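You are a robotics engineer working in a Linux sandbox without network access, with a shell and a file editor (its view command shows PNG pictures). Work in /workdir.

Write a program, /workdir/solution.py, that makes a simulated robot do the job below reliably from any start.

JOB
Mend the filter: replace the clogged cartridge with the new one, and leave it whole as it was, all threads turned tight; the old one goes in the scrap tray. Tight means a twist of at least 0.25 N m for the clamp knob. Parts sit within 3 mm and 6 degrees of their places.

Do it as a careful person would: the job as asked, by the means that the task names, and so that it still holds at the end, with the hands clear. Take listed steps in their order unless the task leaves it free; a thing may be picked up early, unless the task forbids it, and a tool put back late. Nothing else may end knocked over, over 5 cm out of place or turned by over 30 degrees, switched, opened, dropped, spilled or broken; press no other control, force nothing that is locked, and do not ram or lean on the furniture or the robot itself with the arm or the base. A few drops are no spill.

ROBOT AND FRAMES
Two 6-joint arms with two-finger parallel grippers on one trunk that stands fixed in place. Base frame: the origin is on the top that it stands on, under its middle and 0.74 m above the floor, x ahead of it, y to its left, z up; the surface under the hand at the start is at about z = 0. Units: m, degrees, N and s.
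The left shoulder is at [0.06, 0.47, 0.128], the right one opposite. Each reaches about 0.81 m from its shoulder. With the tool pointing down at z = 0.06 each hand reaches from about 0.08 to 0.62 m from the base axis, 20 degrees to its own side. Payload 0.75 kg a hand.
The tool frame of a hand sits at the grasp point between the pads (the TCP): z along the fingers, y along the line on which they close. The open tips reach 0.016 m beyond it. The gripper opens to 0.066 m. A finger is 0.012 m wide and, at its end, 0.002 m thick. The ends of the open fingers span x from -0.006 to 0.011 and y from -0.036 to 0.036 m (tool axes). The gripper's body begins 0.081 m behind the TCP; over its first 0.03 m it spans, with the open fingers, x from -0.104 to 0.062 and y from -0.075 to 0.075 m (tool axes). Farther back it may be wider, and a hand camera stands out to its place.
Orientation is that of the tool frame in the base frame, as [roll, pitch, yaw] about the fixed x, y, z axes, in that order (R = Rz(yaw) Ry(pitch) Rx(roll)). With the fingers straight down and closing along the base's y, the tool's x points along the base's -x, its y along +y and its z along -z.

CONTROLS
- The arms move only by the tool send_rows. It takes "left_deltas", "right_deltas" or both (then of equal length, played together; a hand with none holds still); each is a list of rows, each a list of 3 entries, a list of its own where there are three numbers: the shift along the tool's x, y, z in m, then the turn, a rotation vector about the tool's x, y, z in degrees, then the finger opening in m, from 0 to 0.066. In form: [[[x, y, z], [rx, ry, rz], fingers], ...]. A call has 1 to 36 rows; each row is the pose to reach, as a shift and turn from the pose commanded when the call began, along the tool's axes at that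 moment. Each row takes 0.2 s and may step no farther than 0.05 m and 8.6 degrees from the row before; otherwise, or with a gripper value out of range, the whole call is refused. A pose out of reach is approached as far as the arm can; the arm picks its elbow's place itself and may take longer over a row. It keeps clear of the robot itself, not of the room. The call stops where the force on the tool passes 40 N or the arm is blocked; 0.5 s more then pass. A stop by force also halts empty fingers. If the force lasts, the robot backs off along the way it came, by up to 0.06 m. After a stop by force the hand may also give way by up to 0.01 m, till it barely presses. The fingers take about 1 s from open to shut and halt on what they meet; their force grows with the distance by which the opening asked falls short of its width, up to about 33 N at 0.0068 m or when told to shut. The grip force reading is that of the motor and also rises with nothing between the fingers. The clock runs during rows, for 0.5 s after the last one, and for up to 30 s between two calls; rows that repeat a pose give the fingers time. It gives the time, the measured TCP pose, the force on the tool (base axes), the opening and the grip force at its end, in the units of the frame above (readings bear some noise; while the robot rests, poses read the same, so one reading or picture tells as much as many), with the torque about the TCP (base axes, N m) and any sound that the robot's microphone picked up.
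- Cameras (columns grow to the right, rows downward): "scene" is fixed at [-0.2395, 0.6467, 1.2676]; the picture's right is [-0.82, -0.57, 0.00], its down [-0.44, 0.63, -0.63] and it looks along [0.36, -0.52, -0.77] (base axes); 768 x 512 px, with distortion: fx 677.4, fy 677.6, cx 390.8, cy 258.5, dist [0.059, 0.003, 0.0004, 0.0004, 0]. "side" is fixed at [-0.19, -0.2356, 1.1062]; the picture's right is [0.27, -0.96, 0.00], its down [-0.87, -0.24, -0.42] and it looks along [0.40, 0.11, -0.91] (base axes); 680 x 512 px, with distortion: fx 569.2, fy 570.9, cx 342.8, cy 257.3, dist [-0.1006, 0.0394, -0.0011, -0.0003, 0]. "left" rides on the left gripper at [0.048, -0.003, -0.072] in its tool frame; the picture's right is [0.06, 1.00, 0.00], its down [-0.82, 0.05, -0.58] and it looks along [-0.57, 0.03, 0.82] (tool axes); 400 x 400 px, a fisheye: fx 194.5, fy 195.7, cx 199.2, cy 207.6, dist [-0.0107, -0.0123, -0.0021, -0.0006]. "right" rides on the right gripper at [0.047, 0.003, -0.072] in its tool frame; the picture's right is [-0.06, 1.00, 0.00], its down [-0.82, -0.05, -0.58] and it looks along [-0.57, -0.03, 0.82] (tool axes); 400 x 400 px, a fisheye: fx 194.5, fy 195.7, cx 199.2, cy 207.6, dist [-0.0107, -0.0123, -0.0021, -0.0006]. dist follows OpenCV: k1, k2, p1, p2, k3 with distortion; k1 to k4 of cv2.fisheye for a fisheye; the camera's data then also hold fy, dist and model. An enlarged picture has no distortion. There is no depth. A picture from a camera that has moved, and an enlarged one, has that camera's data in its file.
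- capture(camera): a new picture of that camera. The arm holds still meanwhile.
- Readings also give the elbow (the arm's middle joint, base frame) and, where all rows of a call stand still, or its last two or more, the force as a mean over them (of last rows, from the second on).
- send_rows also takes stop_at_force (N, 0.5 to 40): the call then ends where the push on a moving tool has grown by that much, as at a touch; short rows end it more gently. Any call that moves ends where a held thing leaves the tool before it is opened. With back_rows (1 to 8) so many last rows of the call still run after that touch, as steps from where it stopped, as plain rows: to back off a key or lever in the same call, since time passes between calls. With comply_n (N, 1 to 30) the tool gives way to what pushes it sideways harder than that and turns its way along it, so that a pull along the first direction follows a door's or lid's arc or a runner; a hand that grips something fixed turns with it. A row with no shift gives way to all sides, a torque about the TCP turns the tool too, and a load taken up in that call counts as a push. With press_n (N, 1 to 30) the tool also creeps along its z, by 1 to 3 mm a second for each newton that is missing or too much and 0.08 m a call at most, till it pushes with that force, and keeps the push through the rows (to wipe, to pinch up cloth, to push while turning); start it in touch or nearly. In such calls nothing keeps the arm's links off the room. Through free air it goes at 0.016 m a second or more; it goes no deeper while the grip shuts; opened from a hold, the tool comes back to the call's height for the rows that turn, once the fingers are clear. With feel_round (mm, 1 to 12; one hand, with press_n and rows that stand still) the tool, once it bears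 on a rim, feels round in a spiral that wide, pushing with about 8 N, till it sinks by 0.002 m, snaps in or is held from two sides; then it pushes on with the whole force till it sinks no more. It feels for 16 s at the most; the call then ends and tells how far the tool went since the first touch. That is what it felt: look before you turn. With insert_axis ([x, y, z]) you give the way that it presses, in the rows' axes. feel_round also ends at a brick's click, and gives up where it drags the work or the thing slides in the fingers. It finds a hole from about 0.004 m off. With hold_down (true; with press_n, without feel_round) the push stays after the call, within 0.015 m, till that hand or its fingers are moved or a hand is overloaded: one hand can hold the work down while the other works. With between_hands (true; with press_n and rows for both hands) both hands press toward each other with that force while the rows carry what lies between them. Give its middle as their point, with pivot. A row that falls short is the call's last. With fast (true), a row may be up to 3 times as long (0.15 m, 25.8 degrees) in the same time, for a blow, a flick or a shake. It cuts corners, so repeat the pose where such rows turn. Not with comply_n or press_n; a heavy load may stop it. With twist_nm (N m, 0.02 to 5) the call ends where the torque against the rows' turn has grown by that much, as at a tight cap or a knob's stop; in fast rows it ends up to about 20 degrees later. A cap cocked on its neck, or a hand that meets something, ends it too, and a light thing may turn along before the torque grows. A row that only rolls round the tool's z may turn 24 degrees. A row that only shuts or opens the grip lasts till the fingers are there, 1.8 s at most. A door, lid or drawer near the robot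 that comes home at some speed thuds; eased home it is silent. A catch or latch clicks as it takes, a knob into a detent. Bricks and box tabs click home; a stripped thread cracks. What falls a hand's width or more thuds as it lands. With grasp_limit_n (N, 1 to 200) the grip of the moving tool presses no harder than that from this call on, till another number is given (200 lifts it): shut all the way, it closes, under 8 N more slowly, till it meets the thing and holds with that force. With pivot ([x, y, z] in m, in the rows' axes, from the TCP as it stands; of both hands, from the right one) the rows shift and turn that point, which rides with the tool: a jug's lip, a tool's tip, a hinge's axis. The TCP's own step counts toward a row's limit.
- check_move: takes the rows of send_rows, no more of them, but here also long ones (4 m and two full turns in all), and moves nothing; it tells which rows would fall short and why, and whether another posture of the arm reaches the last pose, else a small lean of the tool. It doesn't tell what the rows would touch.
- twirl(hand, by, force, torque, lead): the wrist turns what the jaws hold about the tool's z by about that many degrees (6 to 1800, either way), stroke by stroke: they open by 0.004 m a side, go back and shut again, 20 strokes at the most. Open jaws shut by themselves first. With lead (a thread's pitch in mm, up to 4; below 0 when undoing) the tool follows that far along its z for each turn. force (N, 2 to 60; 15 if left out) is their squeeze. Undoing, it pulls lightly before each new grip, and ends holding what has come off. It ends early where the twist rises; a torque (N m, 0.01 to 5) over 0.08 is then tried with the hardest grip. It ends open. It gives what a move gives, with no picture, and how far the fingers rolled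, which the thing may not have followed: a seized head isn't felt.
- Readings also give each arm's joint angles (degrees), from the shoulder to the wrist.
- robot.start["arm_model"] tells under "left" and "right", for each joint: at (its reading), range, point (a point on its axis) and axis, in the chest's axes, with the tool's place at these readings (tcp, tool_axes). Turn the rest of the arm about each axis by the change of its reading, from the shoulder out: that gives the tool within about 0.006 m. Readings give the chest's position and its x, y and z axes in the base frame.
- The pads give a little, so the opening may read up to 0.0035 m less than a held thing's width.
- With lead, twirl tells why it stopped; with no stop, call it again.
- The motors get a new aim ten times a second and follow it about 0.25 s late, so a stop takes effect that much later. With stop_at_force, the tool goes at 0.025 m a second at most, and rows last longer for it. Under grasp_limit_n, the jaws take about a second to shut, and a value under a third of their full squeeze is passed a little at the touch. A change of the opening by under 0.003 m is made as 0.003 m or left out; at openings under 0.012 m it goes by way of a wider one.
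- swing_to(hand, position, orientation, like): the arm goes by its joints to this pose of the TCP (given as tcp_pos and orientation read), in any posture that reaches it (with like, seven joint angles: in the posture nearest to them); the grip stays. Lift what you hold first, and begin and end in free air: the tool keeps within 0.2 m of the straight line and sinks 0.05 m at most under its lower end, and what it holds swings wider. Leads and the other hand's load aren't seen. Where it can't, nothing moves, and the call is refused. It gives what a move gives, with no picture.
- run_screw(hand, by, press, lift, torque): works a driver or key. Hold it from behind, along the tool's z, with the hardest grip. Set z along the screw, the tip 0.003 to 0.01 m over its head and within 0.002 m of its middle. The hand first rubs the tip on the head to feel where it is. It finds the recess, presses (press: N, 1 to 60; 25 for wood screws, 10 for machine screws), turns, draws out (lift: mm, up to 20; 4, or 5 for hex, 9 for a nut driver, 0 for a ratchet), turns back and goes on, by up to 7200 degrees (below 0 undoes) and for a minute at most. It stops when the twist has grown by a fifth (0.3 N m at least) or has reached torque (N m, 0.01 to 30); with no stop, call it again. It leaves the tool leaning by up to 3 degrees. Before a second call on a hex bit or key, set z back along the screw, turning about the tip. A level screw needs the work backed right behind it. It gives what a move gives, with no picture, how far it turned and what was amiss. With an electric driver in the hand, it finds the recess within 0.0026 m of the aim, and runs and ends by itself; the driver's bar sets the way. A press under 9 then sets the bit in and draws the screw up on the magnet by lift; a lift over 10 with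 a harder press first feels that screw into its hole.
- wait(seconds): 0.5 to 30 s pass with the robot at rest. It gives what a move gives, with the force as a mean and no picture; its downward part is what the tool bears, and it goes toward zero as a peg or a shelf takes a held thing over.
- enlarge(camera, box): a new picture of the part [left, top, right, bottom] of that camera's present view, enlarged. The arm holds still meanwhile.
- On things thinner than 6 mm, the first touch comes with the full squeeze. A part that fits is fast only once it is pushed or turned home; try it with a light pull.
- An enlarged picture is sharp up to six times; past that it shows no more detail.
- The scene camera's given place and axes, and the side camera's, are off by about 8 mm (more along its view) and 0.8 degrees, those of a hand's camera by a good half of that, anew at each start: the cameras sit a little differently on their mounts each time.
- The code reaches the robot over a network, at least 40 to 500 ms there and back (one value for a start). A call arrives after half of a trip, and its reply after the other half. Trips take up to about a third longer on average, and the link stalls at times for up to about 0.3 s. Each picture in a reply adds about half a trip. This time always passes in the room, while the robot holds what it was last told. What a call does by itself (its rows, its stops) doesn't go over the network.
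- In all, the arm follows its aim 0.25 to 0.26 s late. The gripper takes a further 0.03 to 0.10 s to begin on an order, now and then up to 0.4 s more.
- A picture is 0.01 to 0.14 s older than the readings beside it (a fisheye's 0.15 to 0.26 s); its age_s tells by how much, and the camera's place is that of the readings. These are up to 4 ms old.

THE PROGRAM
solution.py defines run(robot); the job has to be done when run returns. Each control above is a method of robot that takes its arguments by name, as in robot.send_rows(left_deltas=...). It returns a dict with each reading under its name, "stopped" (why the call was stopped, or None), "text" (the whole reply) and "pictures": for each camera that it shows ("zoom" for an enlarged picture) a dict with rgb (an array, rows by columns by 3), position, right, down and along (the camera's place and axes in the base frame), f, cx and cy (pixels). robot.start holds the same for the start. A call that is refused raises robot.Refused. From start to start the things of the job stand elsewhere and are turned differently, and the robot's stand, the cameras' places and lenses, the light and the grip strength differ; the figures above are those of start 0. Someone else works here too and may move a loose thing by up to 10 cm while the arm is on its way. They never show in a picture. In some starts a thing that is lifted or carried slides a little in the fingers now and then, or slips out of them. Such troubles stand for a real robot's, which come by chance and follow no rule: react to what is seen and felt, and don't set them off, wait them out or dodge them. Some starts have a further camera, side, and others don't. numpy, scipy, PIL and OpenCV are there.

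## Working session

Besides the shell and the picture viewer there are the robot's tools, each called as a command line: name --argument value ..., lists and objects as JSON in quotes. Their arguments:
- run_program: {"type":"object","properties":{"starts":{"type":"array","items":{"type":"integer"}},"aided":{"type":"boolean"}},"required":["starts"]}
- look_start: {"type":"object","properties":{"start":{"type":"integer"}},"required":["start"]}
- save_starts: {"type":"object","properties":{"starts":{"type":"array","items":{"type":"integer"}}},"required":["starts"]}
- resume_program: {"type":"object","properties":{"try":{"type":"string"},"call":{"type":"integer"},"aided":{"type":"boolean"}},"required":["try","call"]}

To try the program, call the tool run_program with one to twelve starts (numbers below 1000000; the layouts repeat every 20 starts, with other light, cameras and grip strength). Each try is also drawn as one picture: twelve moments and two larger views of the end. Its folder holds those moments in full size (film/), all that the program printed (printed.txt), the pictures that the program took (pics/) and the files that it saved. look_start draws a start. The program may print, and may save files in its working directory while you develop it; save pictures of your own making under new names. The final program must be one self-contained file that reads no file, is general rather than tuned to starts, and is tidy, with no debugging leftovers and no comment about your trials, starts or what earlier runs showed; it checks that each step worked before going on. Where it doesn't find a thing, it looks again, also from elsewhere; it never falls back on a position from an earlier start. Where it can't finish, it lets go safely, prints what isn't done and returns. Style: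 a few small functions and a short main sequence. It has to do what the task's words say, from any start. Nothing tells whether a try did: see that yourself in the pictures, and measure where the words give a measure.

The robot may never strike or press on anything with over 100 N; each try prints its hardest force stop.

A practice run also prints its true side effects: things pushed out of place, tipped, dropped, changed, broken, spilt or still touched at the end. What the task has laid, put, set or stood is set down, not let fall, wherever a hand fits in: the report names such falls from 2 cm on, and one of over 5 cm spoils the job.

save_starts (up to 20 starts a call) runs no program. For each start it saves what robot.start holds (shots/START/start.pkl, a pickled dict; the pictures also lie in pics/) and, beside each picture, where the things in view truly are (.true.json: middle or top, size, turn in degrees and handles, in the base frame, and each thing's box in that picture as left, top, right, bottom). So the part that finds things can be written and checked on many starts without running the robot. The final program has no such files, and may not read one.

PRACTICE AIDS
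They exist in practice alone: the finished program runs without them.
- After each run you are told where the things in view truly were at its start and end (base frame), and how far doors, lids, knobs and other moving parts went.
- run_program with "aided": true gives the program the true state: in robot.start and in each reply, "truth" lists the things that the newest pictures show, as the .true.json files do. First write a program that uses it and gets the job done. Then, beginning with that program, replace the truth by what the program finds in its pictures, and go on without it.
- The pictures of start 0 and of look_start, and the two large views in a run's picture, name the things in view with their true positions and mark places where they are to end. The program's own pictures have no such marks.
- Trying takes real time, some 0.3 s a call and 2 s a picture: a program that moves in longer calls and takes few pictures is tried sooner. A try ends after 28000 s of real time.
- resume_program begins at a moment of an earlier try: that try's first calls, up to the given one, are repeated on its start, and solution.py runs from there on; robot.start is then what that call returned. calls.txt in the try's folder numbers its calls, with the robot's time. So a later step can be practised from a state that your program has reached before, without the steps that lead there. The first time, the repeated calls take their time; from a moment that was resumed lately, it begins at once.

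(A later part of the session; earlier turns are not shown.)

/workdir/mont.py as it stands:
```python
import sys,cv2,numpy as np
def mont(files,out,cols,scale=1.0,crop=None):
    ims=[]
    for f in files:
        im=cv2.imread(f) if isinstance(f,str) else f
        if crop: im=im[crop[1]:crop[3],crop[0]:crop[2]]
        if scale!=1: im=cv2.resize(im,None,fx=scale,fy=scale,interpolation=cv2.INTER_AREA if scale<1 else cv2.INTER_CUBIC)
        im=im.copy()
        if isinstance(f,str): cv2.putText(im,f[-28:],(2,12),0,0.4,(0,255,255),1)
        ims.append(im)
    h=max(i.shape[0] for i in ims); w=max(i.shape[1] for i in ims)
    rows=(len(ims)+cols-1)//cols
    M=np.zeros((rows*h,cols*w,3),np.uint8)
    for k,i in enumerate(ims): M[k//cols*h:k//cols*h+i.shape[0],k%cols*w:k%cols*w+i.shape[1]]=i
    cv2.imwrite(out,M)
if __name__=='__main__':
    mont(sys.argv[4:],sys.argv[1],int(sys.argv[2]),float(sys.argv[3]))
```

View /workdir/v/a.png

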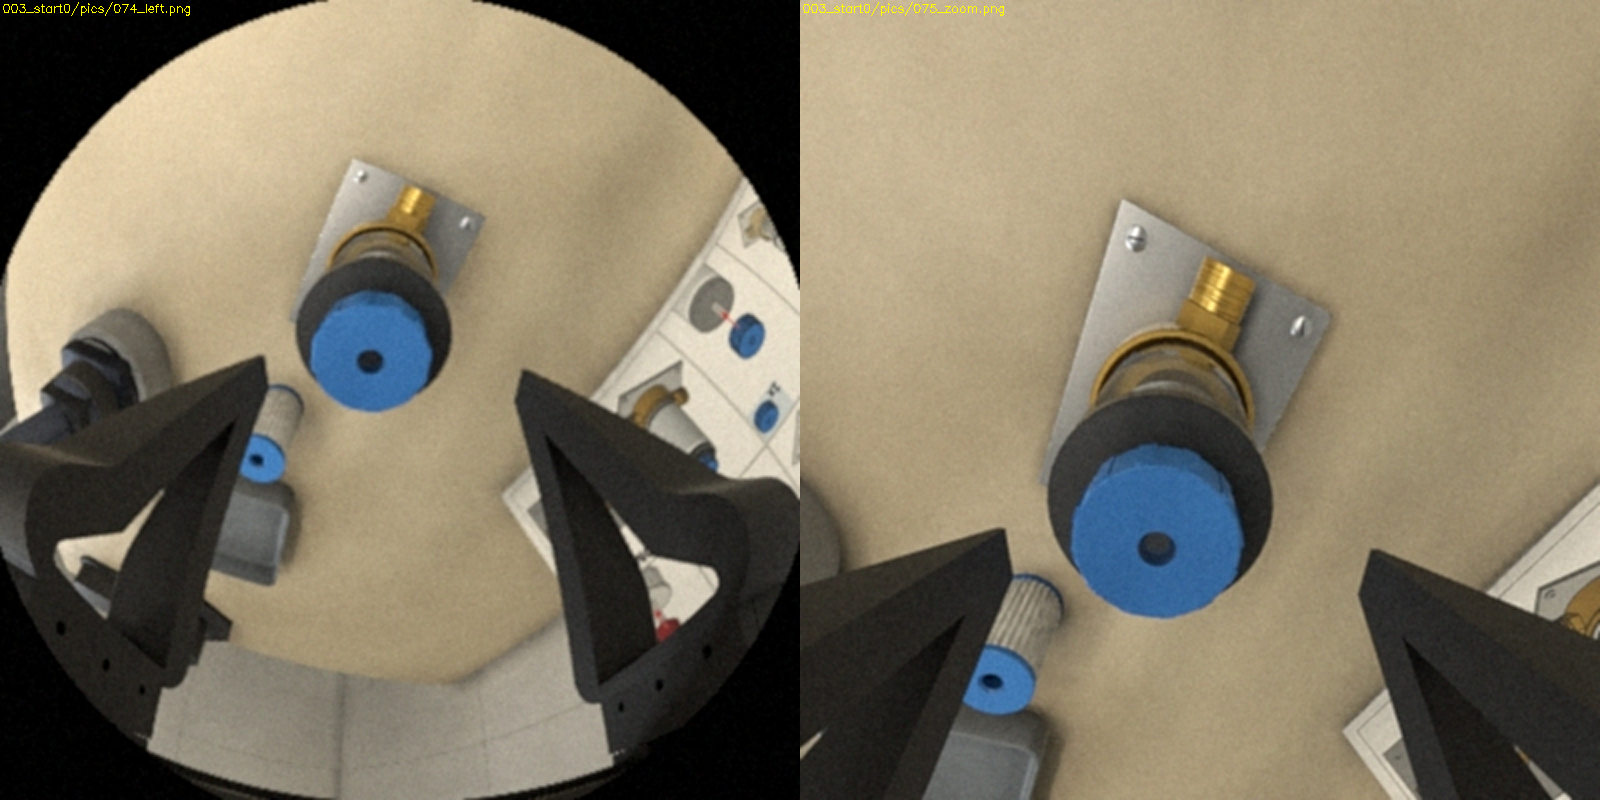

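```bash
cd /workdir && cat > base.py <<'E'
import numpy as np, time, pickle, cv2
from scipy.spatial.transform import Rotation as Rot
def pose(r,h): return np.array(r[h+'_tcp_pos']), Rot.from_euler('xyz',r[h+'_orientation'],degrees=True).as_matrix()
def down(yaw,pitch=0,roll=0): return Rot.from_euler('ZYX',[yaw,-pitch,roll],degrees=True).as_matrix()@np.diag([-1,1,-1.])
def camR(p): return np.array([p['right'],p['down'],p['along']]).T
def proj(p,X):
    P=(np.atleast_2d(X)-np.array(p['position']))@camR(p)
    return projc(p,P)
def projc(p,P):
    d=p.get('dist')
    if p.get('model')=='fisheye':
        r=np.hypot(P[:,0],P[:,1])+1e-12; th=np.arctan2(r,P[:,2]); t2=th*th
        xy=P[:,:2]*(th*(1+t2*(d[0]+t2*(d[1]+t2*(d[2]+t2*d[3]))))/r)[:,None]
    else:
        xy=P[:,:2]/P[:,2:]
        if d is not None:
            x,y=xy.T; r2=x*x+y*y; k=1+r2*(d[0]+r2*(d[1]+r2*d[4]))
            xy=np.c_[x*k+2*d[2]*x*y+d[3]*(r2+2*x*x),y*k+d[2]*(r2+2*y*y)+2*d[3]*x*y]
    return xy*[p['f'],p.get('fy',p['f'])]+[p['cx'],p['cy']]
LOG=[]
class Arm:
    def __init__(s,robot,h):
        s.robot=robot;s.h=h;s.r=robot.start;s.p,s.R=pose(s.r,h);s.g=0.066
    def go(s,p,R=None,step=0.03,hold=0,show=False,**kw):
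        R=s.R if R is None else R; p=np.array(p,float)
        d=s.R.T@(p-s.p); w=Rot.from_matrix(s.R.T@R).as_rotvec(degrees=True)
        n=int(max(1,np.ceil(np.linalg.norm(d)/step),np.ceil(np.linalg.norm(w)/8)))
        rows=[[list(d*k/n),list(w*k/n),s.g] for k in range(1,n+1)]
        rows+=[rows[-1]]*hold
        s.r=s.robot.send_rows(**{s.h+'_deltas':rows},**kw)
        s.p,s.R=p,R
        pm,Rm=pose(s.r,s.h)
        if show or s.r['stopped']: print('cmd',p.round(4),'err',((pm-p)*1e3).round(1),Rot.from_matrix(Rm@R.T).as_rotvec(degrees=True).round(1),s.r[s.h+'_ft_force'],s.r[s.h+'_gripper_width'],s.r['stopped'])
    def snap(s,tag,box=None,cam=None):
        cam=cam or s.h
        if box is None: r=s.robot.capture(camera=cam); p=r['pictures'][cam]
        else: r=s.robot.enlarge(camera=cam,box=[int(b) for b in box]); p=r['pictures']['zoom']
        LOG.append(dict(tag=tag,cam=cam,pic=p,r={k:v for k,v in s.r.items() if k not in('pictures','text','truth')},cmd=(s.p,s.R),truth=r.get('truth')))
        return p
def save(): pickle.dump(LOG,open('log.pkl','wb'))
E
cat base.py > solution.py; cat >> solution.py <<'E'
def run(robot):
    T={t['name']:t for t in robot.start['truth']}
    F=np.array(T['clamp knob']['centre'])*[1,1,0]
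    L=Arm(robot,'left')
    L.go(F+[0,0,.30],down(-69))
    def shot(tag):
        L.go(L.p,hold=1)
        p=L.snap(tag)
    # backlash loop
    for d in [(0,0,0),(15,0,0),(0,0,0),(-15,0,0),(0,0,0),(0,15,0),(0,0,0),(0,-15,0),(0,0,0),(0,0,15),(0,0,0),(0,0,-15),(0,0,0)]:
        L.go(F+[0,0,.22]+np.array(d)*1e-3); shot('back')
    rng=np.random.default_rng(1)
    for k in range(30):
        d=np.array([rng.uniform(-.02,.05),rng.uniform(-.15,.1),rng.uniform(.2,.3)])
        L.go(F+d,down(rng.uniform(-100,-10),rng.uniform(-10,10),rng.uniform(-10,10))); shot('rand')
    save()
E
python3 - <<'E'
import json,numpy as np
from base import *
p=json.load(open('runs/002_start0/pics/006_zoom.json'))
def bp(p,uv,z):
    d=camR(p)@[(uv[0]-p['cx'])/p['f'],(uv[1]-p['cy'])/p['f'],1]; o=np.array(p['position']); return o+d*(z-o[2])/d[2]
for uv in [(436,214),(363,418),(77,342),(407,227),(344,391),(105,328)]: print(bp(p,uv,.004).round(4))
print(bp(p,(174,119),.154),bp(p,(521,373),.072))
E
```

```text
[0.2355 0.0924 0.004 ]
[0.1422 0.0904 0.004 ]
[0.1419 0.2144 0.004 ]
[0.2267 0.102  0.004 ]
[0.1511 0.1018 0.004 ]
[0.1507 0.2058 0.004 ]
[0.18789761 0.15287632 0.154     ] [0.15509544 0.0184773  0.072     ]
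```

run_program --starts '[0,1,3,12]' --aided true

```text
start 0: the program ran to its end; ended at 115 s after 130 calls; force stops 0; side effects: none; picture: runs/004_start0/film.png
truly, at the start (base frame, m): new cartridge middle [0.152, 0.015, 0.036], turned -60.0 degrees; strainer hood middle [0.185, 0.15, 0.092], turned -90.0 degrees; spacer ring middle [0.185, 0.15, 0.115], turned -90.0 degrees; filter bowl middle [0.185, 0.15, 0.082], turned -90.0 degrees; clamp knob middle [0.185, 0.15, 0.144], turned -90.0 degrees; clogged cartridge middle [0.185, 0.15, 0.066], turned -90.0 degrees; scrap tray top [0.131, -0.143, 0.004], turned -175.0 degrees; leaflet middle [0.492, 0.201, 0.133], turned -97.0 degrees
truly, at the end (base frame, m): new cartridge middle [0.152, 0.015, 0.036], turned -60.0 degrees; strainer hood middle [0.185, 0.15, 0.092], turned -90.0 degrees; filter bowl middle [0.185, 0.15, 0.082], turned -90.0 degrees; clamp knob middle [0.185, 0.15, 0.144], turned -90.0 degrees; clogged cartridge middle [0.185, 0.15, 0.066], turned -90.0 degrees; scrap tray top [0.131, -0.143, 0.004], turned -175.0 degrees; leaflet middle [0.492, 0.201, 0.133], turned -97.0 degrees; scrap tray middle [0.131, -0.143, 0.018], turned -175.0 degrees

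start 1: the program ran to its end; ended at 124 s after 130 calls; force stops 0; side effects: none; picture: runs/004_start1/film.png
truly, at the start (base frame, m): new cartridge middle [0.235, -0.041, 0.036], turned -127.0 degrees; strainer hood middle [0.185, 0.15, 0.092], turned -90.0 degrees; filter bowl middle [0.185, 0.15, 0.082], turned -90.0 degrees; clamp knob middle [0.185, 0.15, 0.144], turned -90.0 degrees; clogged cartridge middle [0.185, 0.15, 0.066], turned -90.0 degrees; scrap tray top [0.195, -0.185, 0.004], turned -90.0 degrees; leaflet middle [0.463, 0.039, 0.133], turned -84.0 degrees; scrap tray middle [0.195, -0.185, 0.018], turned -90.0 degrees
truly, at the end (base frame, m): new cartridge middle [0.235, -0.041, 0.036], turned -127.0 degrees; strainer hood middle [0.185, 0.15, 0.092], turned -90.0 degrees; filter bowl middle [0.185, 0.15, 0.082], turned -90.0 degrees; clamp knob middle [0.185, 0.15, 0.144], turned -90.0 degrees; clogged cartridge middle [0.185, 0.15, 0.066], turned -90.0 degrees; scrap tray top [0.195, -0.185, 0.004], turned -90.0 degrees; leaflet middle [0.463, 0.039, 0.133], turned -84.0 degrees; scrap tray middle [0.195, -0.185, 0.018], turned -90.0 degrees

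start 3: the program ran to its end; ended at 139 s after 130 calls; force stops 0; side effects: none; picture: runs/004_start3/film.png
truly, at the start (base frame, m): new cartridge middle [0.319, 0.017, 0.036], turned 128.0 degrees; strainer hood middle [0.285, 0.15, 0.092], turned -90.0 degrees; spacer ring middle [0.285, 0.15, 0.115], turned -90.0 degrees; filter bowl middle [0.285, 0.15, 0.082], turned -90.0 degrees; clamp knob middle [0.285, 0.15, 0.144], turned -90.0 degrees; clogged cartridge middle [0.285, 0.15, 0.066], turned -90.0 degrees; scrap tray top [0.218, -0.12, 0.004], turned 159.0 degrees; leaflet middle [0.478, 0.132, 0.133], turned -94.0 degrees
truly, at the end (base frame, m): new cartridge middle [0.319, 0.017, 0.036], turned 128.0 degrees; strainer hood middle [0.285, 0.15, 0.092], turned -90.0 degrees; spacer ring middle [0.285, 0.15, 0.115], turned -90.0 degrees; filter bowl middle [0.285, 0.15, 0.082], turned -90.0 degrees; clamp knob middle [0.285, 0.15, 0.144], turned -90.0 degrees; clogged cartridge middle [0.285, 0.15, 0.066], turned -90.0 degrees; scrap tray top [0.218, -0.12, 0.004], turned 159.0 degrees; leaflet middle [0.478, 0.132, 0.133], turned -94.0 degrees; scrap tray middle [0.218, -0.12, 0.018], turned 159.0 degrees

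start 12: the program ran to its end; ended at 127 s after 130 calls; force stops 0; side effects: none; picture: runs/004_start12/film.png
truly, at the start (base frame, m): new cartridge middle [0.138, 0.077, 0.036], turned 120.0 degrees; strainer hood middle [0.235, 0.1, 0.092], turned -90.0 degrees; spacer ring middle [0.235, 0.1, 0.115], turned -90.0 degrees; filter bowl middle [0.235, 0.1, 0.082], turned -90.0 degrees; clamp knob middle [0.235, 0.1, 0.144], turned -90.0 degrees; clogged cartridge middle [0.235, 0.1, 0.066], turned -90.0 degrees; scrap tray top [0.178, -0.104, 0.004], turned -34.0 degrees; leaflet middle [0.554, 0.129, 0.133], turned -86.0 degrees; scrap tray middle [0.178, -0.104, 0.018], turned -34.0 degrees
truly, at the end (base frame, m): new cartridge middle [0.138, 0.077, 0.036], turned 120.0 degrees; strainer hood middle [0.235, 0.1, 0.092], turned -90.0 degrees; spacer ring middle [0.235, 0.1, 0.115], turned -90.0 degrees; filter bowl middle [0.235, 0.1, 0.082], turned -90.0 degrees; clamp knob middle [0.235, 0.1, 0.144], turned -90.0 degrees; clogged cartridge middle [0.235, 0.1, 0.066], turned -90.0 degrees; scrap tray top [0.178, -0.104, 0.004], turned -34.0 degrees; leaflet middle [0.554, 0.129, 0.133], turned -86.0 degrees; scrap tray middle [0.178, -0.104, 0.018], turned -34.0 degrees
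```

```bash
cd /workdir; ls runs runs/004*
```

```text
runs:
002_start0
003_start0
004_start0
004_start1
004_start12
004_start3

runs/004_start0:
calls.txt
film
film.png
log.pkl
pics
printed.txt
solution.py

runs/004_start1:
calls.txt
film
film.png
log.pkl
pics
printed.txt
solution.py

runs/004_start12:
calls.txt
film
film.png
log.pkl
pics
printed.txt
solution.py

runs/004_start3:
calls.txt
film
film.png
log.pkl
pics
printed.txt
solution.py
```

```bash
cd /workdir && python3 - <<'E'
import pickle,cv2
from mont import mont
from base import *
ims=[]
for s in (0,1,3,12):
    L=pickle.load(open(f'runs/004_start{s}/log.pkl','rb'))
    for k in (0,14,17,22):
        e=L[k]; im=e['pic']['rgb'][...,::-1].copy()
        T={t['name']:t for t in L[0]['truth']}
        F=np.array(T['clamp knob']['centre'])*[1,1,0]
        X=np.array([[0,0,.154],[.047,.062,.004],[-.047,.062,.004],[.047,-.062,.004],[-.047,-.062,.004]])+F
        for u in proj(e['pic'],X): cv2.circle(im,tuple(u.round().astype(int)),2,(0,0,255),-1)
        p,R=pose(e['r'],'left')
        for u in proj(e['pic'],p+np.array([[0,0,0],[0,.033,.016],[0,-.033,.016]])@R.T): cv2.circle(im,tuple(u.round().astype(int)),2,(0,255,0),-1)
        ims.append(im)
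mont(ims,'v/a.png',4)
E
```

```text
(no output)
```

View /workdir/v/a.png

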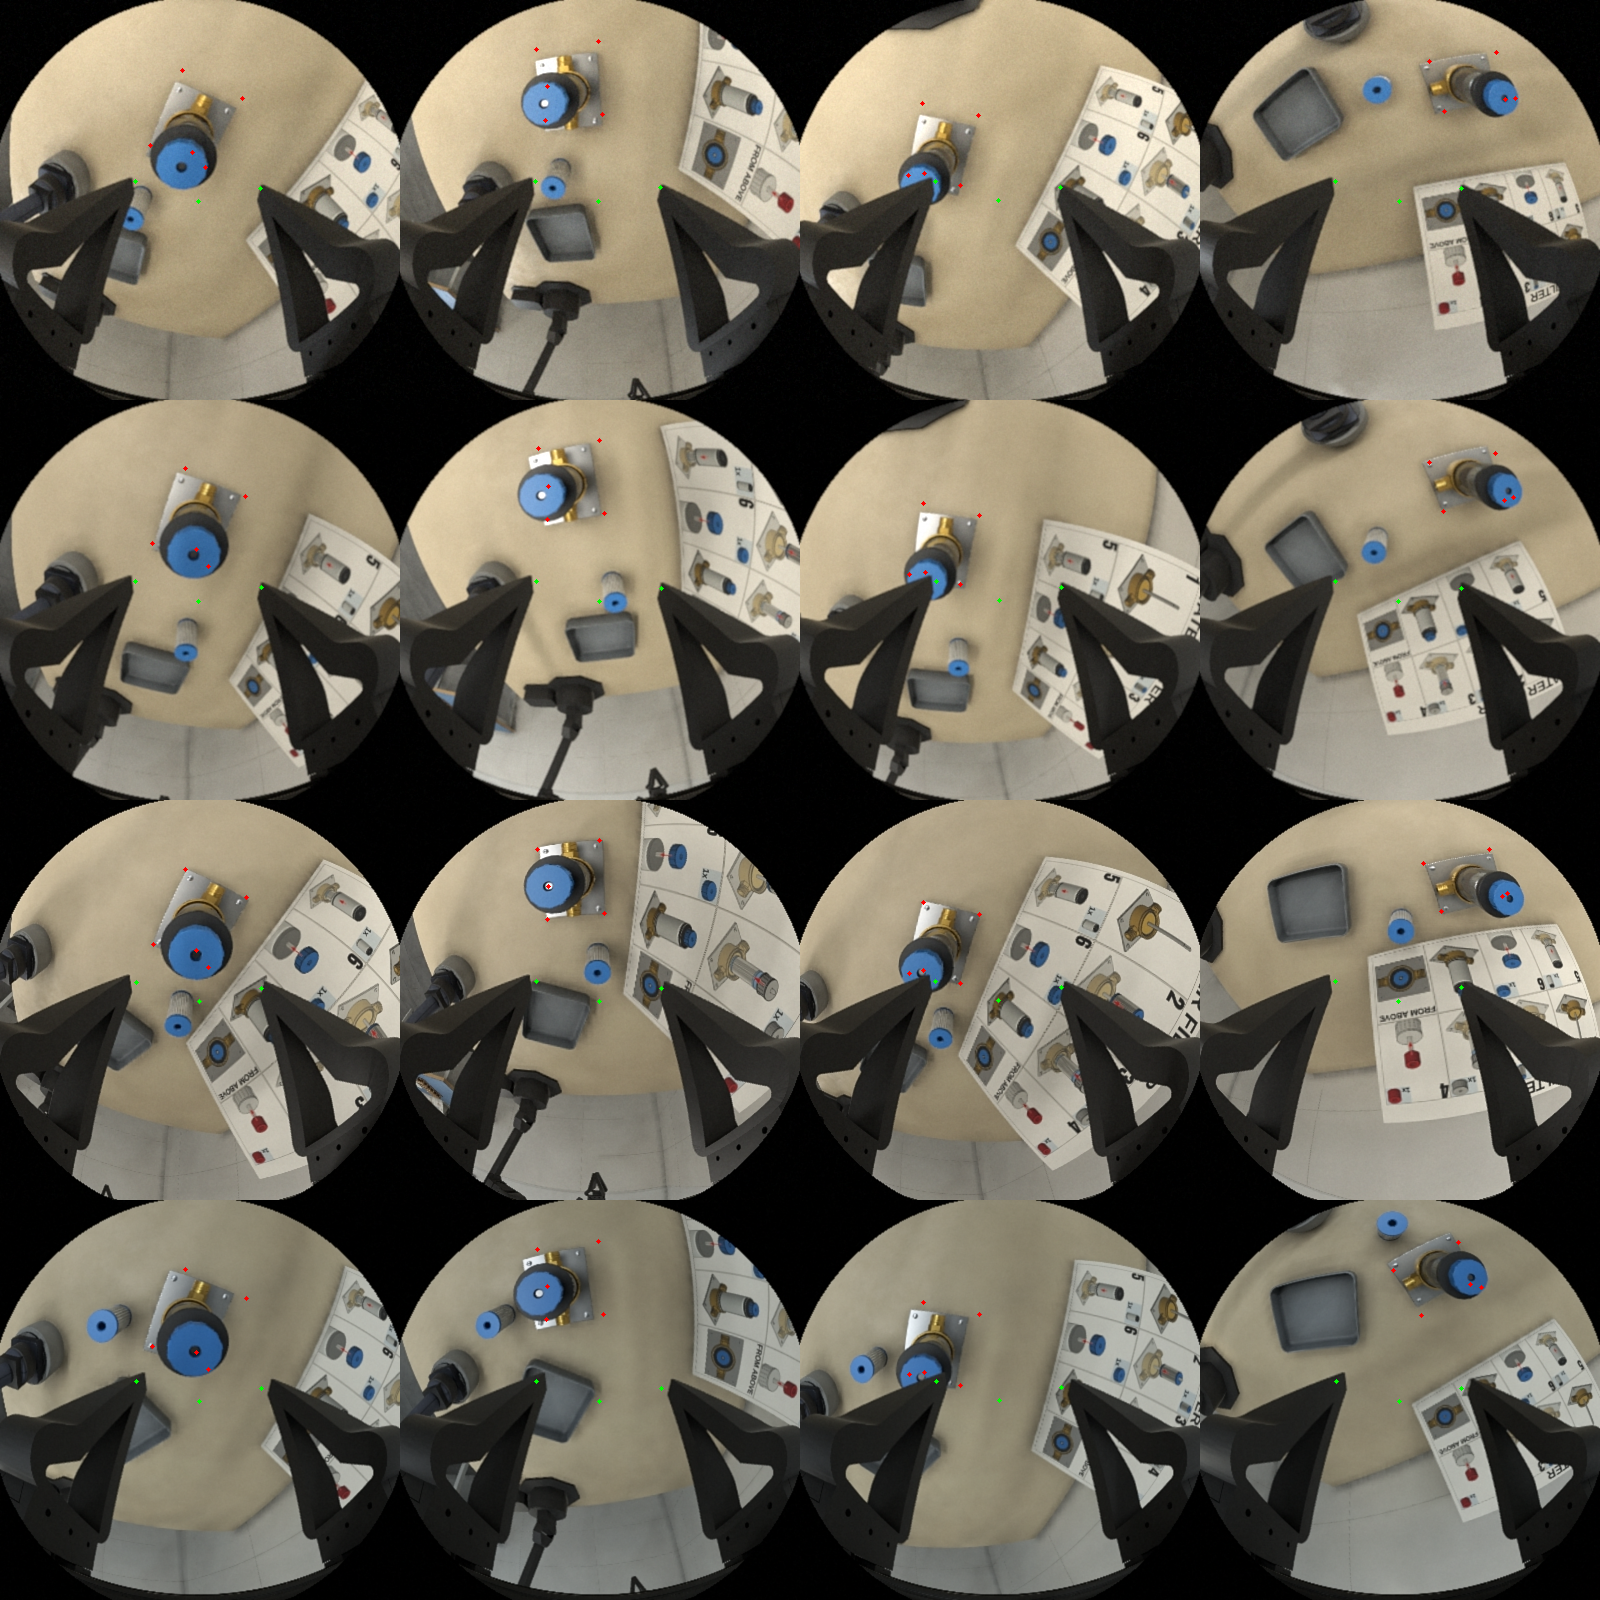

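```bash
cd /workdir && cat > sfm.py <<'E'
import sys,pickle,cv2,numpy as np
from base import *
from scipy.optimize import least_squares
from scipy.sparse import lil_matrix
import scipy.sparse as sp, scipy.sparse.linalg as spl
def rays(p,uv):
    xy=(np.atleast_2d(uv)-[p['cx'],p['cy']])/[p['f'],p.get('fy',p['f'])]
    if p.get('model')=='fisheye':
        rd=np.hypot(*xy.T)+1e-12; th=rd.copy(); d=p['dist']
        for _ in range(20): t2=th*th; th=rd/(1+t2*(d[0]+t2*(d[1]+t2*(d[2]+t2*d[3]))))
        return np.c_[xy*(np.sin(th)/rd)[:,None],np.cos(th)]
    v=np.c_[xy,np.ones(len(xy))]; return v/np.linalg.norm(v,axis=1)[:,None]
def run(path,cam='left'):
    L=[e for e in pickle.load(open(path+'/log.pkl','rb')) if e['cam']==cam and e['pic'].get('model')=='fisheye']; n=len(L)
    G=np.array([cv2.cvtColor(e['pic']['rgb'],cv2.COLOR_RGB2GRAY) for e in L])
    mask=cv2.erode((np.percentile(G,70,axis=0)>100).astype(np.uint8),np.ones((13,13)))
    sift=cv2.SIFT_create(contrastThreshold=0.02); K=[];D=[]
    for g,e in zip(G,L):
        k,d=sift.detectAndCompute(g,mask); K.append(rays(e['pic'],np.array([q.pt for q in k])-.25+.5)); D.append(d)
    C0=np.array([e['pic']['position'] for e in L]); R0=np.array([Rot.from_matrix(camR(e['pic'])).as_matrix() for e in L])
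    par={}
    def find(a):
        while par.setdefault(a,a)!=a: a=par[a]
        return a
    bf=cv2.BFMatcher()
    for i in range(n):
        for j in range(i):
            m=[(a.queryIdx,a.trainIdx) for a,b in bf.knnMatch(D[i],D[j],k=2) if a.distance<.7*b.distance]
            if len(m)<15: continue
            m=np.array(m); a=K[i][m[:,0]];b=K[j][m[:,1]]
            E,inl=cv2.findEssentialMat(a[:,:2]/a[:,2:],b[:,:2]/b[:,2:],np.eye(3),cv2.RANSAC,.999,.004)
            for x,y in m[inl.ravel()>0]: par[find((i,x))]=find((j,y))
    tr={}
    for a in list(par): tr.setdefault(find(a),[]).append(a)
    X=[];obs=[]
    for t in tr.values():
        if len(t)<4 or len({a for a,b in t})<len(t): continue
        d=np.array([R0[i]@K[i][k] for i,k in t]); c=C0[[i for i,k in t]]
        A=np.eye(3)-d[:,:,None]*d[:,None]; 
        if np.linalg.eigvalsh(A.mean(0))[0]<.003: continue
        x=np.linalg.solve(A.sum(0),np.einsum('nij,nj->i',A,c)); v=x-c; v/=np.linalg.norm(v,axis=1)[:,None]
        if np.linalg.norm(v-d,axis=1).max()>.07: continue
        obs+=[(i,len(X),*K[i][k]) for i,k in t]; X.append(x)
    obs=np.array(obs); ci=obs[:,0].astype(int); pi=obs[:,1].astype(int); V=obs[:,2:]; X=np.array(X)
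    C=C0.copy();R=R0.copy()
    sk=lambda v:np.cross(np.eye(3),v[:,None])
    for it in range(30):
        v=X[pi]-C[ci]; r=np.linalg.norm(v,axis=1); u=v/r[:,None]; d=np.einsum('nij,nj->ni',R[ci],V)
        e=(u-d)*195; en=np.linalg.norm(e,axis=1); w=1/np.sqrt(1+(en/(3 if it<5 else .4))**2)
        A=(np.eye(3)-u[:,:,None]*u[:,None])/r[:,None,None]*195
        J=np.concatenate([-A,sk(d)*195,A],2)*w[:,None,None]
        cols=np.c_[ci[:,None]*6+np.arange(6),n*6+pi[:,None]*3+np.arange(3)]
        Js=sp.csr_matrix((J.ravel(),(np.repeat(np.arange(3*len(ci)),9),np.repeat(cols[:,None],3,1).ravel())))
        lam=np.r_[np.tile([100,100,100,.1,.1,.1],n),np.full(X.size,1e-3)]
        pr=np.r_[np.c_[C-C0,np.zeros((n,3))].ravel(),np.zeros(X.size)]
        dx=spl.spsolve((Js.T@Js+sp.diags(lam)).tocsc(),-Js.T@(e*w[:,None]).ravel()-lam*pr)
        dc=dx[:6*n].reshape(n,6); C+=dc[:,:3]; R=Rot.from_rotvec(dc[:,3:]).as_matrix()@R; X+=dx[6*n:].reshape(-1,3)
    print(path,len(X),len(obs),np.median(en),np.bincount(ci[en<1],minlength=n))
    pickle.dump(dict(C=C,R=R,C0=C0,R0=R0,X=X,cnt=np.bincount(ci[en<1],minlength=n),L=[{k:v for k,v in e.items() if k!='pic'} for e in L]),open(path+f'/sfm_{cam}.pkl','wb'))
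if __name__=='__main__':
    for p in sys.argv[1:]: run(p)
E
python3 sfm.py runs/004_start{0,1,3,12}; python3 - <<'E'
import pickle,numpy as np
from base import *
np.set_printoptions(suppress=True,linewidth=200)
for s in (0,1,12):
    S=pickle.load(open(f'runs/004_start{s}/sfm_left.pkl','rb'))
    for k in range(13):
        print(s,k,((S['C'][k]-S['C0'][k])*1e3).round(1),Rot.from_matrix(S['R'][k]@S['R0'][k].T).as_rotvec(degrees=True).round(2))
E
```

```text
runs/004_start0 328 2560 0.24088293651648415 [48 43 38 29 39 28 42 35 39 37 37 33 35 82 52 64 60 68 54 50 55 75 50 28
 86 52 44 41 37 80 49 47 30 61 35 89 34 82 72 64 66 52 31]
runs/004_start1 429 3969 0.22880971296765906 [ 69  62  65  47  72  59  55  64  56  61  66  56  68 103  73  70  95  68
 105  81  88 157  93  86 169  87  56  69  50 122  60  65  57  66  52 164
  63 165 124 109  85  51  70]
runs/004_start3 474 4137 0.20734522071402253 [ 92  82  97  84  84  82  89  86  96  83  94  92  86 105  47  77  74 128
  63  47  88 134  69  54 128  66  86  45  35 123  98  48  53  91  60 127
  88 127 107 106 105  84  84]
runs/004_start12 308 2846 0.18885255411405716 [ 50  50  45  41  65  50  54  39  47  55  58  43  51 100  41  47  54  74
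  52  56  61 104  59  33 103  59  60  43  42  88  54  45  30  49  49 133
  46 107  94  81  63  51  55]
0 0 [ 1.1  0.5 -0.2] [ 2.19  0.78 -0.72]
0 1 [-0.  -0.5 -0.2] [ 2.28  0.76 -0.65]
0 2 [ 1.2 -0.   0.5] [ 2.45  0.91 -0.74]
0 3 [ 0.7  0.8 -0.9] [ 2.17  0.6  -0.71]
0 4 [1.8 0.2 0.4] [ 2.38  0.93 -0.72]
0 5 [ 0.5  0.1 -0.7] [ 2.23  0.66 -0.66]
0 6 [-0.1  0.4 -0.6] [ 2.24  0.63 -0.68]
0 7 [ 0.9  0.7 -0.3] [ 2.21  0.71 -0.76]
0 8 [ 0.7  0.  -0.4] [ 2.28  0.69 -0.71]
0 9 [ 0.9  0.3 -0.1] [ 2.22  0.79 -0.69]
0 10 [ 0.5  0.4 -0.1] [ 2.24  0.67 -0.67]
0 11 [ 0.2  0.7 -0.4] [ 2.15  0.6  -0.67]
0 12 [ 0.4  0.3 -0.5] [ 2.2   0.67 -0.67]
1 0 [-0.  -0.4 -0.3] [ 0.46 -0.47 -4.44]
1 1 [ 0.4 -0.2 -0.1] [ 0.46 -0.38 -4.48]
1 2 [ 0.6 -0.5 -0.3] [ 0.44 -0.41 -4.43]
1 3 [ 0.1 -0.6 -0.9] [ 0.38 -0.49 -4.45]
1 4 [ 0.  -0.6 -0.8] [ 0.48 -0.5  -4.43]
1 5 [ 0.  -0.5 -0.4] [ 0.41 -0.47 -4.44]
1 6 [ 0.8 -0.4 -0.3] [ 0.38 -0.41 -4.43]
1 7 [ 0.1 -0.2 -0.5] [ 0.4  -0.51 -4.44]
1 8 [ 0.6 -0.3 -0.6] [ 0.44 -0.43 -4.45]
1 9 [ 0.5 -0.4 -0.6] [ 0.42 -0.33 -4.48]
1 10 [ 0.7 -0.2 -0.3] [ 0.43 -0.42 -4.47]
1 11 [ 0.4  0.2 -0.4] [ 0.38 -0.42 -4.48]
1 12 [ 0.3 -0.2 -0.5] [ 0.37 -0.42 -4.45]
12 0 [ 0.8 -0.1  1. ] [ 1.76 -2.31 -3.17]
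12 1 [0.5 0.3 0.9] [ 1.85 -2.28 -3.08]
12 2 [0.6 0.5 1.3] [ 1.68 -2.3  -3.13]
12 3 [ 0.9 -0.2  1.8] [ 1.63 -2.34 -3.11]
12 4 [ 1.1 -0.5  1.4] [ 1.84 -2.29 -3.09]
12 5 [0.7 0.5 1.2] [ 1.69 -2.34 -3.2 ]
12 6 [ 1.2 -0.2  1.2] [ 1.8  -2.27 -3.09]
12 7 [0.9 0.2 1.1] [ 1.66 -2.33 -3.01]
12 8 [1.1 0.1 1.4] [ 1.72 -2.27 -3.16]
12 9 [ 1.1 -0.4  1.3] [ 1.73 -2.28 -3.  ]
12 10 [ 0.9 -0.4  1.2] [ 1.82 -2.3  -3.11]
12 11 [0.3 0.2 1.3] [ 1.71 -2.29 -3.34]
12 12 [ 0.8 -0.3  1.3] [ 1.75 -2.26 -3.23]
```

```bash
cd /workdir && cat > kin.py <<'E'
import pickle,numpy as np
from base import *
from scipy.optimize import least_squares
np.set_printoptions(suppress=True,linewidth=200,precision=2)
J6=[0,1,3,4,5,6]
class Kin:
    def __init__(s,st,h):
        m=st['arm_model'][h]; s.at=np.radians(m['at'])[J6]; s.pt=np.array(m['point'])[J6]+[0,0,.128]; s.ax=np.array(m['axis'])[J6]; s.ax/=np.linalg.norm(s.ax,axis=1)[:,None]
        s.p=np.array(m['tcp'])+[0,0,.128]; s.R=Rot.from_matrix(np.array(m['tool_axes']).T).as_matrix()
    def fk(s,q):
        R=np.eye(3);t=np.zeros(3);A=[];P=[]
        for a,c,Q in zip(s.ax,s.pt,Rot.from_rotvec(s.ax*(q-s.at)[:,None]).as_matrix()):
            A.append(R@a);P.append(R@c+t); t=t+R@(c-Q@c); R=R@Q
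        p=R@s.p+t; A=np.array(A);P=np.array(P)
        return p,R@s.R,np.r_[np.cross(A,p-P).T,A.T],P
    def ik(s,p,R,q):
        for _ in range(8):
            a,B,J,_=s.fk(q); q=q+np.linalg.solve(J,np.r_[p-a,Rot.from_matrix(R@B.T).as_rotvec()])
        return q
if __name__=='__main__':
  for s in (0,1,3,12):
    S=pickle.load(open(f'runs/004_start{s}/sfm_left.pkl','rb')); K=Kin(pickle.load(open(f'shots/{s}/start.pkl','rb')),'left')
    Q=np.array([np.radians(e['r']['left_joint angles'])[J6] for e in S['L']]); PR=[pose(e['r'],'left') for e in S['L']]
    print(s,'fk vs reading',np.array([(K.fk(q)[0]-p)*1e3 for q,(p,R) in zip(Q,PR)]).std(0),np.array([(K.fk(q)[0]-p)*1e3 for q,(p,R) in zip(Q,PR)]).mean(0))
    mp=np.array([R.T@(c-p) for c,(p,R) in zip(S['C0'],PR)]); mR=Rot.from_matrix([R.T@c for c,(p,R) in zip(S['R0'],PR)]); print('mount',mp.mean(0)*1e3,mp.std(0)*1e3,(mR*mR.mean().inv()).as_rotvec(degrees=True).std(0))
    mp=mp.mean(0);mR=mR.mean().as_matrix()
    Q=np.array([K.ik(c-R@mR.T@mp,R@mR.T,q) for c,R,q in zip(S['C0'],S['R0'],Q)])
    def res(x,raw=False):
        out=[]; G=Rot.from_rotvec(x[12:15]).as_matrix()
        for q,C,Rc in zip(Q,S['C'],S['R']):
            p,R,_,_=K.fk(q+x[:6]); c=p+R@(mp+x[6:9]); R=R@Rot.from_rotvec(x[9:12]).as_matrix()@mR
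            C=G@(C-[.2,.1,.3])*(1+x[18])+[.2,.1,.3]+x[15:18]; w=Rot.from_matrix(G@Rc@R.T).as_rotvec()
            out.append(np.r_[(C-c)*1e3,np.degrees(w)*5,(C-c+np.cross(w,S['X'].mean(0)-c))*2e3])
        if raw: return np.array(out)/[1,1,1,5,5,5,2,2,2]
        return np.r_[np.ravel(out),x[:6]*10,x[6:9]*100,x[9:12]*50,x[12:15]*10]
    f=least_squares(res,np.zeros(19),loss='soft_l1',x_scale=.01); x=f.x
    print('dq',np.degrees(x[:6]),'mount',x[6:9]*1e3,np.degrees(x[9:12]),'gauge',np.degrees(x[12:15]),x[15:19]*1e3); print('rms',res(x,1).std(0)); 
    if s==1: print(res(x,1)[:13])
E
python3 kin.py
```

```text
0 fk vs reading [0.19 0.2  0.27] [-0.15  0.01  0.  ]
mount [ 46.44  -2.56 -71.21] [0.14 0.17 0.16] [0.05 0.03 0.03]
dq [ 2.48 -0.94  0.15 -0.05  2.01 -0.34] mount [4.77 1.26 1.96] [ 0.17  0.17 -0.  ] gauge [-0.94 -0.17 -2.04] [-18.77   6.09   5.62   3.27]
rms [0.66 0.55 0.78 0.1  0.14 0.08 0.24 0.35 0.36]
1 fk vs reading [0.25 0.16 0.26] [-0.01  0.11 -0.04]
mount [ 46.46  -2.54 -71.29] [0.13 0.15 0.18] [0.03 0.03 0.03]
dq [ 0.36 -0.41 -0.03 -0.05 -0.06 -4.89] mount [3.17 0.71 1.88] [-0.4   0.38  0.14] gauge [-0.36 -0.12 -0.93] [-0.39  4.12  1.04  7.22]
rms [0.53 0.25 0.53 0.04 0.11 0.05 0.23 0.16 0.27]
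[[-0.71 -0.18 -0.31  0.02 -0.13  0.02 -0.28 -0.06  0.07]
 [-0.18  0.02 -0.11  0.02 -0.   -0.02 -0.23  0.   -0.16]
 [-0.08 -0.21 -0.31  0.01 -0.07  0.03  0.22 -0.06 -0.11]
 [-0.7  -0.16 -0.89 -0.05 -0.17  0.01 -0.18 -0.26 -0.15]
 [-0.71 -0.22 -0.81  0.05 -0.16  0.03 -0.16  0.01 -0.4 ]
 [-0.59 -0.07 -0.47 -0.03 -0.13  0.01 -0.17 -0.1   0.06]
 [ 0.13 -0.06 -0.35 -0.05 -0.05  0.03  0.36 -0.13 -0.02]
 [-0.72  0.03 -0.49 -0.04 -0.16  0.02 -0.19 -0.01  0.15]
 [-0.19 -0.05 -0.6   0.01 -0.1   0.01  0.13  0.01 -0.28]
 [-0.22 -0.15 -0.57  0.02 -0.06 -0.02 -0.1  -0.16 -0.43]
 [-0.06  0.05 -0.29  0.01 -0.08 -0.01  0.14  0.03 -0.03]
 [-0.34  0.49 -0.5  -0.05 -0.07 -0.02 -0.18  0.3  -0.1 ]
 [-0.46  0.06 -0.61 -0.03 -0.15  0.01 -0.01 -0.01 -0.01]]
3 fk vs reading [0.21 0.21 0.22] [ 0.01 -0.12  0.08]
mount [ 46.39  -2.56 -71.25] [0.16 0.12 0.17] [0.03 0.04 0.03]
dq [ 0.51 -0.07  0.12  0.73  0.03  1.44] mount [1.69 0.85 5.24] [ 0.01 -0.01 -0.07] gauge [-0.12  0.41 -0.37] [-5.58 -0.61 -4.54 -2.06]
rms [0.44 0.45 0.41 0.06 0.1  0.08 0.2  0.17 0.22]
12 fk vs reading [0.22 0.21 0.32] [-0.06 -0.05  0.06]
mount [ 46.41  -2.55 -71.27] [0.16 0.15 0.15] [0.03 0.03 0.03]
dq [ 3.29  0.03 -0.23 -4.01 -0.39 -2.39] mount [ 2.96 -5.55 -1.75] [-0.36  0.19  0.14] gauge [-0.27 -1.68 -2.67] [-17.49  -4.19   1.38  10.87]
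rms [0.74 0.63 0.79 0.08 0.17 0.08 0.28 0.3  0.31]
```

```bash
cd /workdir
cat base.py > solution.py; cat >> solution.py <<'E'
def run(robot):
    rng=np.random.default_rng(1); out=[]
    for h,sg in (('left',1),('right',-1)):
        A=Arm(robot,h)
        def rec(): out.append(dict(h=h,cmd=(A.p,A.R),r={k:v for k,v in A.r.items() if k.startswith(h)}))
        rec()
        A.go([.2,.2*sg,.32],down(-60*sg)); rec()
        for k in range(14):
            r=rng.uniform(.25,.53); a=rng.uniform(65,78); z=rng.uniform(.19,.28) if r<.45 else .19
            if k>=9: a=rng.uniform(-10,10); r=rng.uniform(.2,.28); z=rng.uniform(.04,.2) if k>9 else .25
            p=np.array([.06+r*np.cos(np.radians(a)),sg*(.47-r*np.sin(np.radians(a))),z]); yaw=-a*sg+rng.uniform(-30,30)
            A.go(p,down(yaw)); rec()
            for j in range(7):
                A.go(p+rng.normal(0,.004,3),down(yaw+rng.normal(0,1.5),rng.normal(0,1),rng.normal(0,1))); rec()
    print(robot.check_move(left_deltas=[[[0,0,0],[0,0,0],.066],[[-.7,0,0],[0,0,0],.066]]))
    pickle.dump(out,open('fr.pkl','wb'))
E
```

```text
(no output)
```

run_program --starts '[1,8,12]'

```text
start 1: the program ran to its end; ended at 222 s after 227 calls; force stops 0; side effects: none; picture: runs/005_start1/film.png
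truly, at the start (base frame, m): new cartridge middle [0.235, -0.041, 0.036], turned -127.0 degrees; strainer hood middle [0.185, 0.15, 0.092], turned -90.0 degrees; filter bowl middle [0.185, 0.15, 0.082], turned -90.0 degrees; clamp knob middle [0.185, 0.15, 0.144], turned -90.0 degrees; clogged cartridge middle [0.185, 0.15, 0.066], turned -90.0 degrees; scrap tray top [0.195, -0.185, 0.004], turned -90.0 degrees; leaflet middle [0.463, 0.039, 0.133], turned -84.0 degrees; scrap tray middle [0.195, -0.185, 0.018], turned -90.0 degrees
truly, at the end (base frame, m): new cartridge middle [0.235, -0.041, 0.036], turned -127.0 degrees; strainer hood middle [0.185, 0.15, 0.092], turned -90.0 degrees; filter bowl middle [0.185, 0.15, 0.082], turned -90.0 degrees; clamp knob middle [0.185, 0.15, 0.144], turned -90.0 degrees; clogged cartridge middle [0.185, 0.15, 0.066], turned -90.0 degrees; scrap tray top [0.195, -0.185, 0.004], turned -90.0 degrees; scrap tray middle [0.195, -0.185, 0.018], turned -90.0 degrees
{'stopped': None, 'text': 'left hand would fall short: row 2 (row 2: the arm is stretched; short by 0.304 m and 0.0 degrees; no clear posture reaches the last pose from here)', 'left hand would fall short': 'row 2 (row 2: the arm is stretched; short by 0.304 m and 0.0 degrees; no clear posture reaches the last pose from here)', 'pictures': {}}

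start 8: the program ran to its end; ended at 264 s after 227 calls; force stops 0; side effects: none; picture: runs/005_start8/film.png
truly, at the start (base frame, m): new cartridge middle [0.13, -0.026, 0.036], turned 33.0 degrees; strainer hood middle [0.335, 0.1, 0.092], turned -90.0 degrees; spacer ring middle [0.335, 0.1, 0.115], turned -90.0 degrees; filter bowl middle [0.335, 0.1, 0.082], turned -90.0 degrees; clamp knob middle [0.335, 0.1, 0.144], turned -90.0 degrees; clogged cartridge middle [0.335, 0.1, 0.066], turned -90.0 degrees; scrap tray top [0.345, -0.235, 0.004], turned -90.0 degrees; scrap tray middle [0.345, -0.235, 0.018], turned -90.0 degrees; leaflet middle [0.621, 0.047, 0.133], turned -96.0 degrees
truly, at the end (base frame, m): new cartridge middle [0.13, -0.026, 0.036], turned 33.0 degrees; strainer hood middle [0.335, 0.1, 0.092], turned -90.0 degrees; spacer ring middle [0.335, 0.1, 0.115], turned -90.0 degrees; filter bowl middle [0.335, 0.1, 0.082], turned -90.0 degrees; clamp knob middle [0.335, 0.1, 0.144], turned -90.0 degrees; clogged cartridge middle [0.335, 0.1, 0.066], turned -90.0 degrees; scrap tray top [0.345, -0.235, 0.004], turned -90.0 degrees; scrap tray middle [0.345, -0.235, 0.018], turned -90.0 degrees
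{'stopped': None, 'text': 'left hand would fall short: row 2 (row 2: the arm is stretched; short by 0.303 m and 0.0 degrees; no clear posture reaches the last pose from here)', 'left hand would fall short': 'row 2 (row 2: the arm is stretched; short by 0.303 m and 0.0 degrees; no clear posture reaches the last pose from here)', 'pictures': {}}

start 12: the program ran to its end; ended at 226 s after 227 calls; force stops 0; side effects: none; picture: runs/005_start12/film.png
truly, at the start (base frame, m): new cartridge middle [0.138, 0.077, 0.036], turned 120.0 degrees; strainer hood middle [0.235, 0.1, 0.092], turned -90.0 degrees; spacer ring middle [0.235, 0.1, 0.115], turned -90.0 degrees; filter bowl middle [0.235, 0.1, 0.082], turned -90.0 degrees; clamp knob middle [0.235, 0.1, 0.144], turned -90.0 degrees; clogged cartridge middle [0.235, 0.1, 0.066], turned -90.0 degrees; scrap tray top [0.178, -0.104, 0.004], turned -34.0 degrees; leaflet middle [0.554, 0.129, 0.133], turned -86.0 degrees; scrap tray middle [0.178, -0.104, 0.018], turned -34.0 degrees
truly, at the end (base frame, m): new cartridge middle [0.138, 0.077, 0.036], turned 120.0 degrees; strainer hood middle [0.235, 0.1, 0.092], turned -90.0 degrees; spacer ring middle [0.235, 0.1, 0.115], turned -90.0 degrees; filter bowl middle [0.235, 0.1, 0.082], turned -90.0 degrees; clamp knob middle [0.235, 0.1, 0.144], turned -90.0 degrees; clogged cartridge middle [0.235, 0.1, 0.066], turned -90.0 degrees; scrap tray top [0.178, -0.104, 0.004], turned -34.0 degrees; scrap tray middle [0.178, -0.104, 0.018], turned -34.0 degrees; leaflet middle [0.554, 0.129, 0.133], turned -86.0 degrees
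{'stopped': None, 'text': 'left hand would fall short: row 2 (row 2: the arm is stretched; short by 0.304 m and 0.0 degrees; no clear posture reaches the last pose from here)', 'left hand would fall short': 'row 2 (row 2: the arm is stretched; short by 0.304 m and 0.0 degrees; no clear posture reaches the last pose from here)', 'pictures': {}}
```

```bash
cd /workdir && cat > fr.py <<'E'
from kin import *
import glob
for d in sorted(glob.glob('runs/005*')):
  s=int(d.split('start')[1]); D=pickle.load(open(d+'/fr.pkl','rb'))
  for h in ('left','right'):
    K=Kin(pickle.load(open(f'shots/{s}/start.pkl','rb')),h); E=[e for e in D if e['h']==h]
    Q=np.array([K.ik(*pose(e['r'],h),np.radians(e['r'][h+'_joint angles'])[J6]) for e in E])
    F=[K.fk(q) for q in Q]
    tau=np.array([f[2].T@np.r_[e['r'][h+'_ft_force'],e['r'][h+'_moment']] for f,e in zip(F,E)])
    # gravity levers of elbow, wrist, tcp about each joint
    lev=np.array([[[np.cross(f[2][3:,j],x-f[3][j])[2]*(j<jm) for x,jm in ((f[3][2],2),(f[3][4],3),(f[0],6))] for j in range(6)] for f in F])
    p0=E[0]['cmd'][0]
    def res(x,raw=0):
        G=Rot.from_rotvec(x[3:]).as_matrix()
        Qc=np.array([K.ik(G@(e['cmd'][0]-p0)+p0+x[:3],G@e['cmd'][1],q) for e,q in zip(E,Q)]); out=[];co=[]
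        for j in range(6):
            A=np.c_[tau[:,j],lev[:,j]]; y=(Qc-Q)[:,j]; c=np.linalg.lstsq(A,y,rcond=1e-4)[0]; co.append(c); out.append(np.degrees(y-A@c))
        if raw: return np.array(out),np.array(co),np.degrees(Qc-Q-np.einsum('njk,jk->nj',lev,np.array(co)[:,1:]))
        return np.ravel(out)
    x=least_squares(res,np.zeros(6),max_nfev=4).x; o,c,fr=res(x,1)
    print(s,h,(p0+x[:3])*1e3,x[:3]*1e3,(Rot.from_rotvec(x[3:])*Rot.from_matrix(E[0]['cmd'][1])).as_euler('xyz',degrees=True))
    print('  rms',o.std(1),'k',-1/c[:,0],'sag',(c[1:5,1:].ravel()*100)[[0,1,2,4,5,8,11]]); print('  fr',np.percentile(fr,15,axis=0),np.percentile(fr,85,axis=0),'tau',np.percentile(abs(tau),70,axis=0))
E
python3 fr.py
```

```text
1 left [289.   205.16 310.79] [-0.7   0.26  7.69] [179.97   0.12 179.93]
  rms [0.23 0.46 0.25 0.18 0.21 0.22] k [   75.48  -185.17   298.17 -3193.56 -1238.13    16.75] sag [  0.6  -21.22  24.97  32.6  -28.6   52.42  38.52]
  fr [-0.37 -0.51 -0.68 -0.19 -0.22 -0.41] [0.36 0.63 0.58 0.19 0.29 0.4 ] tau [0.31 0.75 2.8  0.2  1.69 0.1 ]
1 right [ 299.15 -470.15  327.93] [-0.95  0.25  4.33] [-179.93   -0.15 -179.73]
  rms [0.27 0.51 0.28 0.2  0.27 0.24] k [   74.46  -149.94   299.71 -2284.    -800.72    15.91] sag [  0.51  54.63 -50.58  34.16 -31.09  50.07  26.16]
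  fr [-0.46 -0.6  -0.59 -0.24 -0.35 -0.53] [0.38 0.91 0.63 0.2  0.26 0.53] tau [0.35 1.05 3.28 0.26 2.39 0.12]
12 left [280.13 217.34 309.88] [-0.67  1.14  6.48] [179.95  -0.03 179.87]
  rms [0.21 0.49 0.2  0.17 0.17 0.22] k [  81.7  -215.28  293.48 -439.14 -894.22   17.5 ] sag [  1.15 -15.42  19.06  30.85 -27.7   35.91  35.19]
  fr [-0.34 -0.54 -0.63 -0.17 -0.21 -0.39] [0.33 0.62 0.54 0.18 0.21 0.44] tau [0.31 0.86 2.76 0.2  1.58 0.1 ]
12 right [ 299.36 -469.97  327.59] [-0.54  0.63  4.19] [-179.91   -0.22  179.91]
  rms [0.25 0.43 0.26 0.16 0.22 0.18] k [   76.47  -145.13   317.33 -3695.28 -1214.63    15.34] sag [  2.04  32.31 -28.84  33.45 -30.02  35.12  28.17]
  fr [-0.36 -0.5  -0.67 -0.17 -0.29 -0.41] [0.36 0.85 0.64 0.15 0.25 0.39] tau [0.32 1.11 3.58 0.2  2.59 0.09]
8 left [268.34 105.42 311.99] [-0.96  1.62  9.29] [-179.82    0.01  179.64]
  rms [0.21 0.49 0.22 0.18 0.21 0.21] k [   86.6   -289.29   304.64  -591.6  -1032.83    16.57] sag [  0.25 -21.69  25.56  13.97 -10.7   52.69  24.84]
  fr [-0.28 -0.54 -0.61 -0.21 -0.24 -0.4 ] [0.29 0.58 0.49 0.15 0.25 0.52] tau [0.26 0.79 2.61 0.17 1.49 0.11]
8 right [ 255.79 -132.13  309.99] [-1.11 -0.93  7.19] [-179.91    0.04 -179.62]
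  rms [0.19 0.46 0.28 0.2  0.24 0.17] k [  104.17  -166.5    333.02   572.12 -1553.34    17.08] sag [  2.27  32.98 -29.26  12.02  -8.88  21.83  17.15]
  fr [-0.24 -0.55 -0.62 -0.22 -0.27 -0.44] [0.28 0.76 0.62 0.17 0.32 0.42] tau [0.27 0.97 3.48 0.19 2.52 0.11]
```

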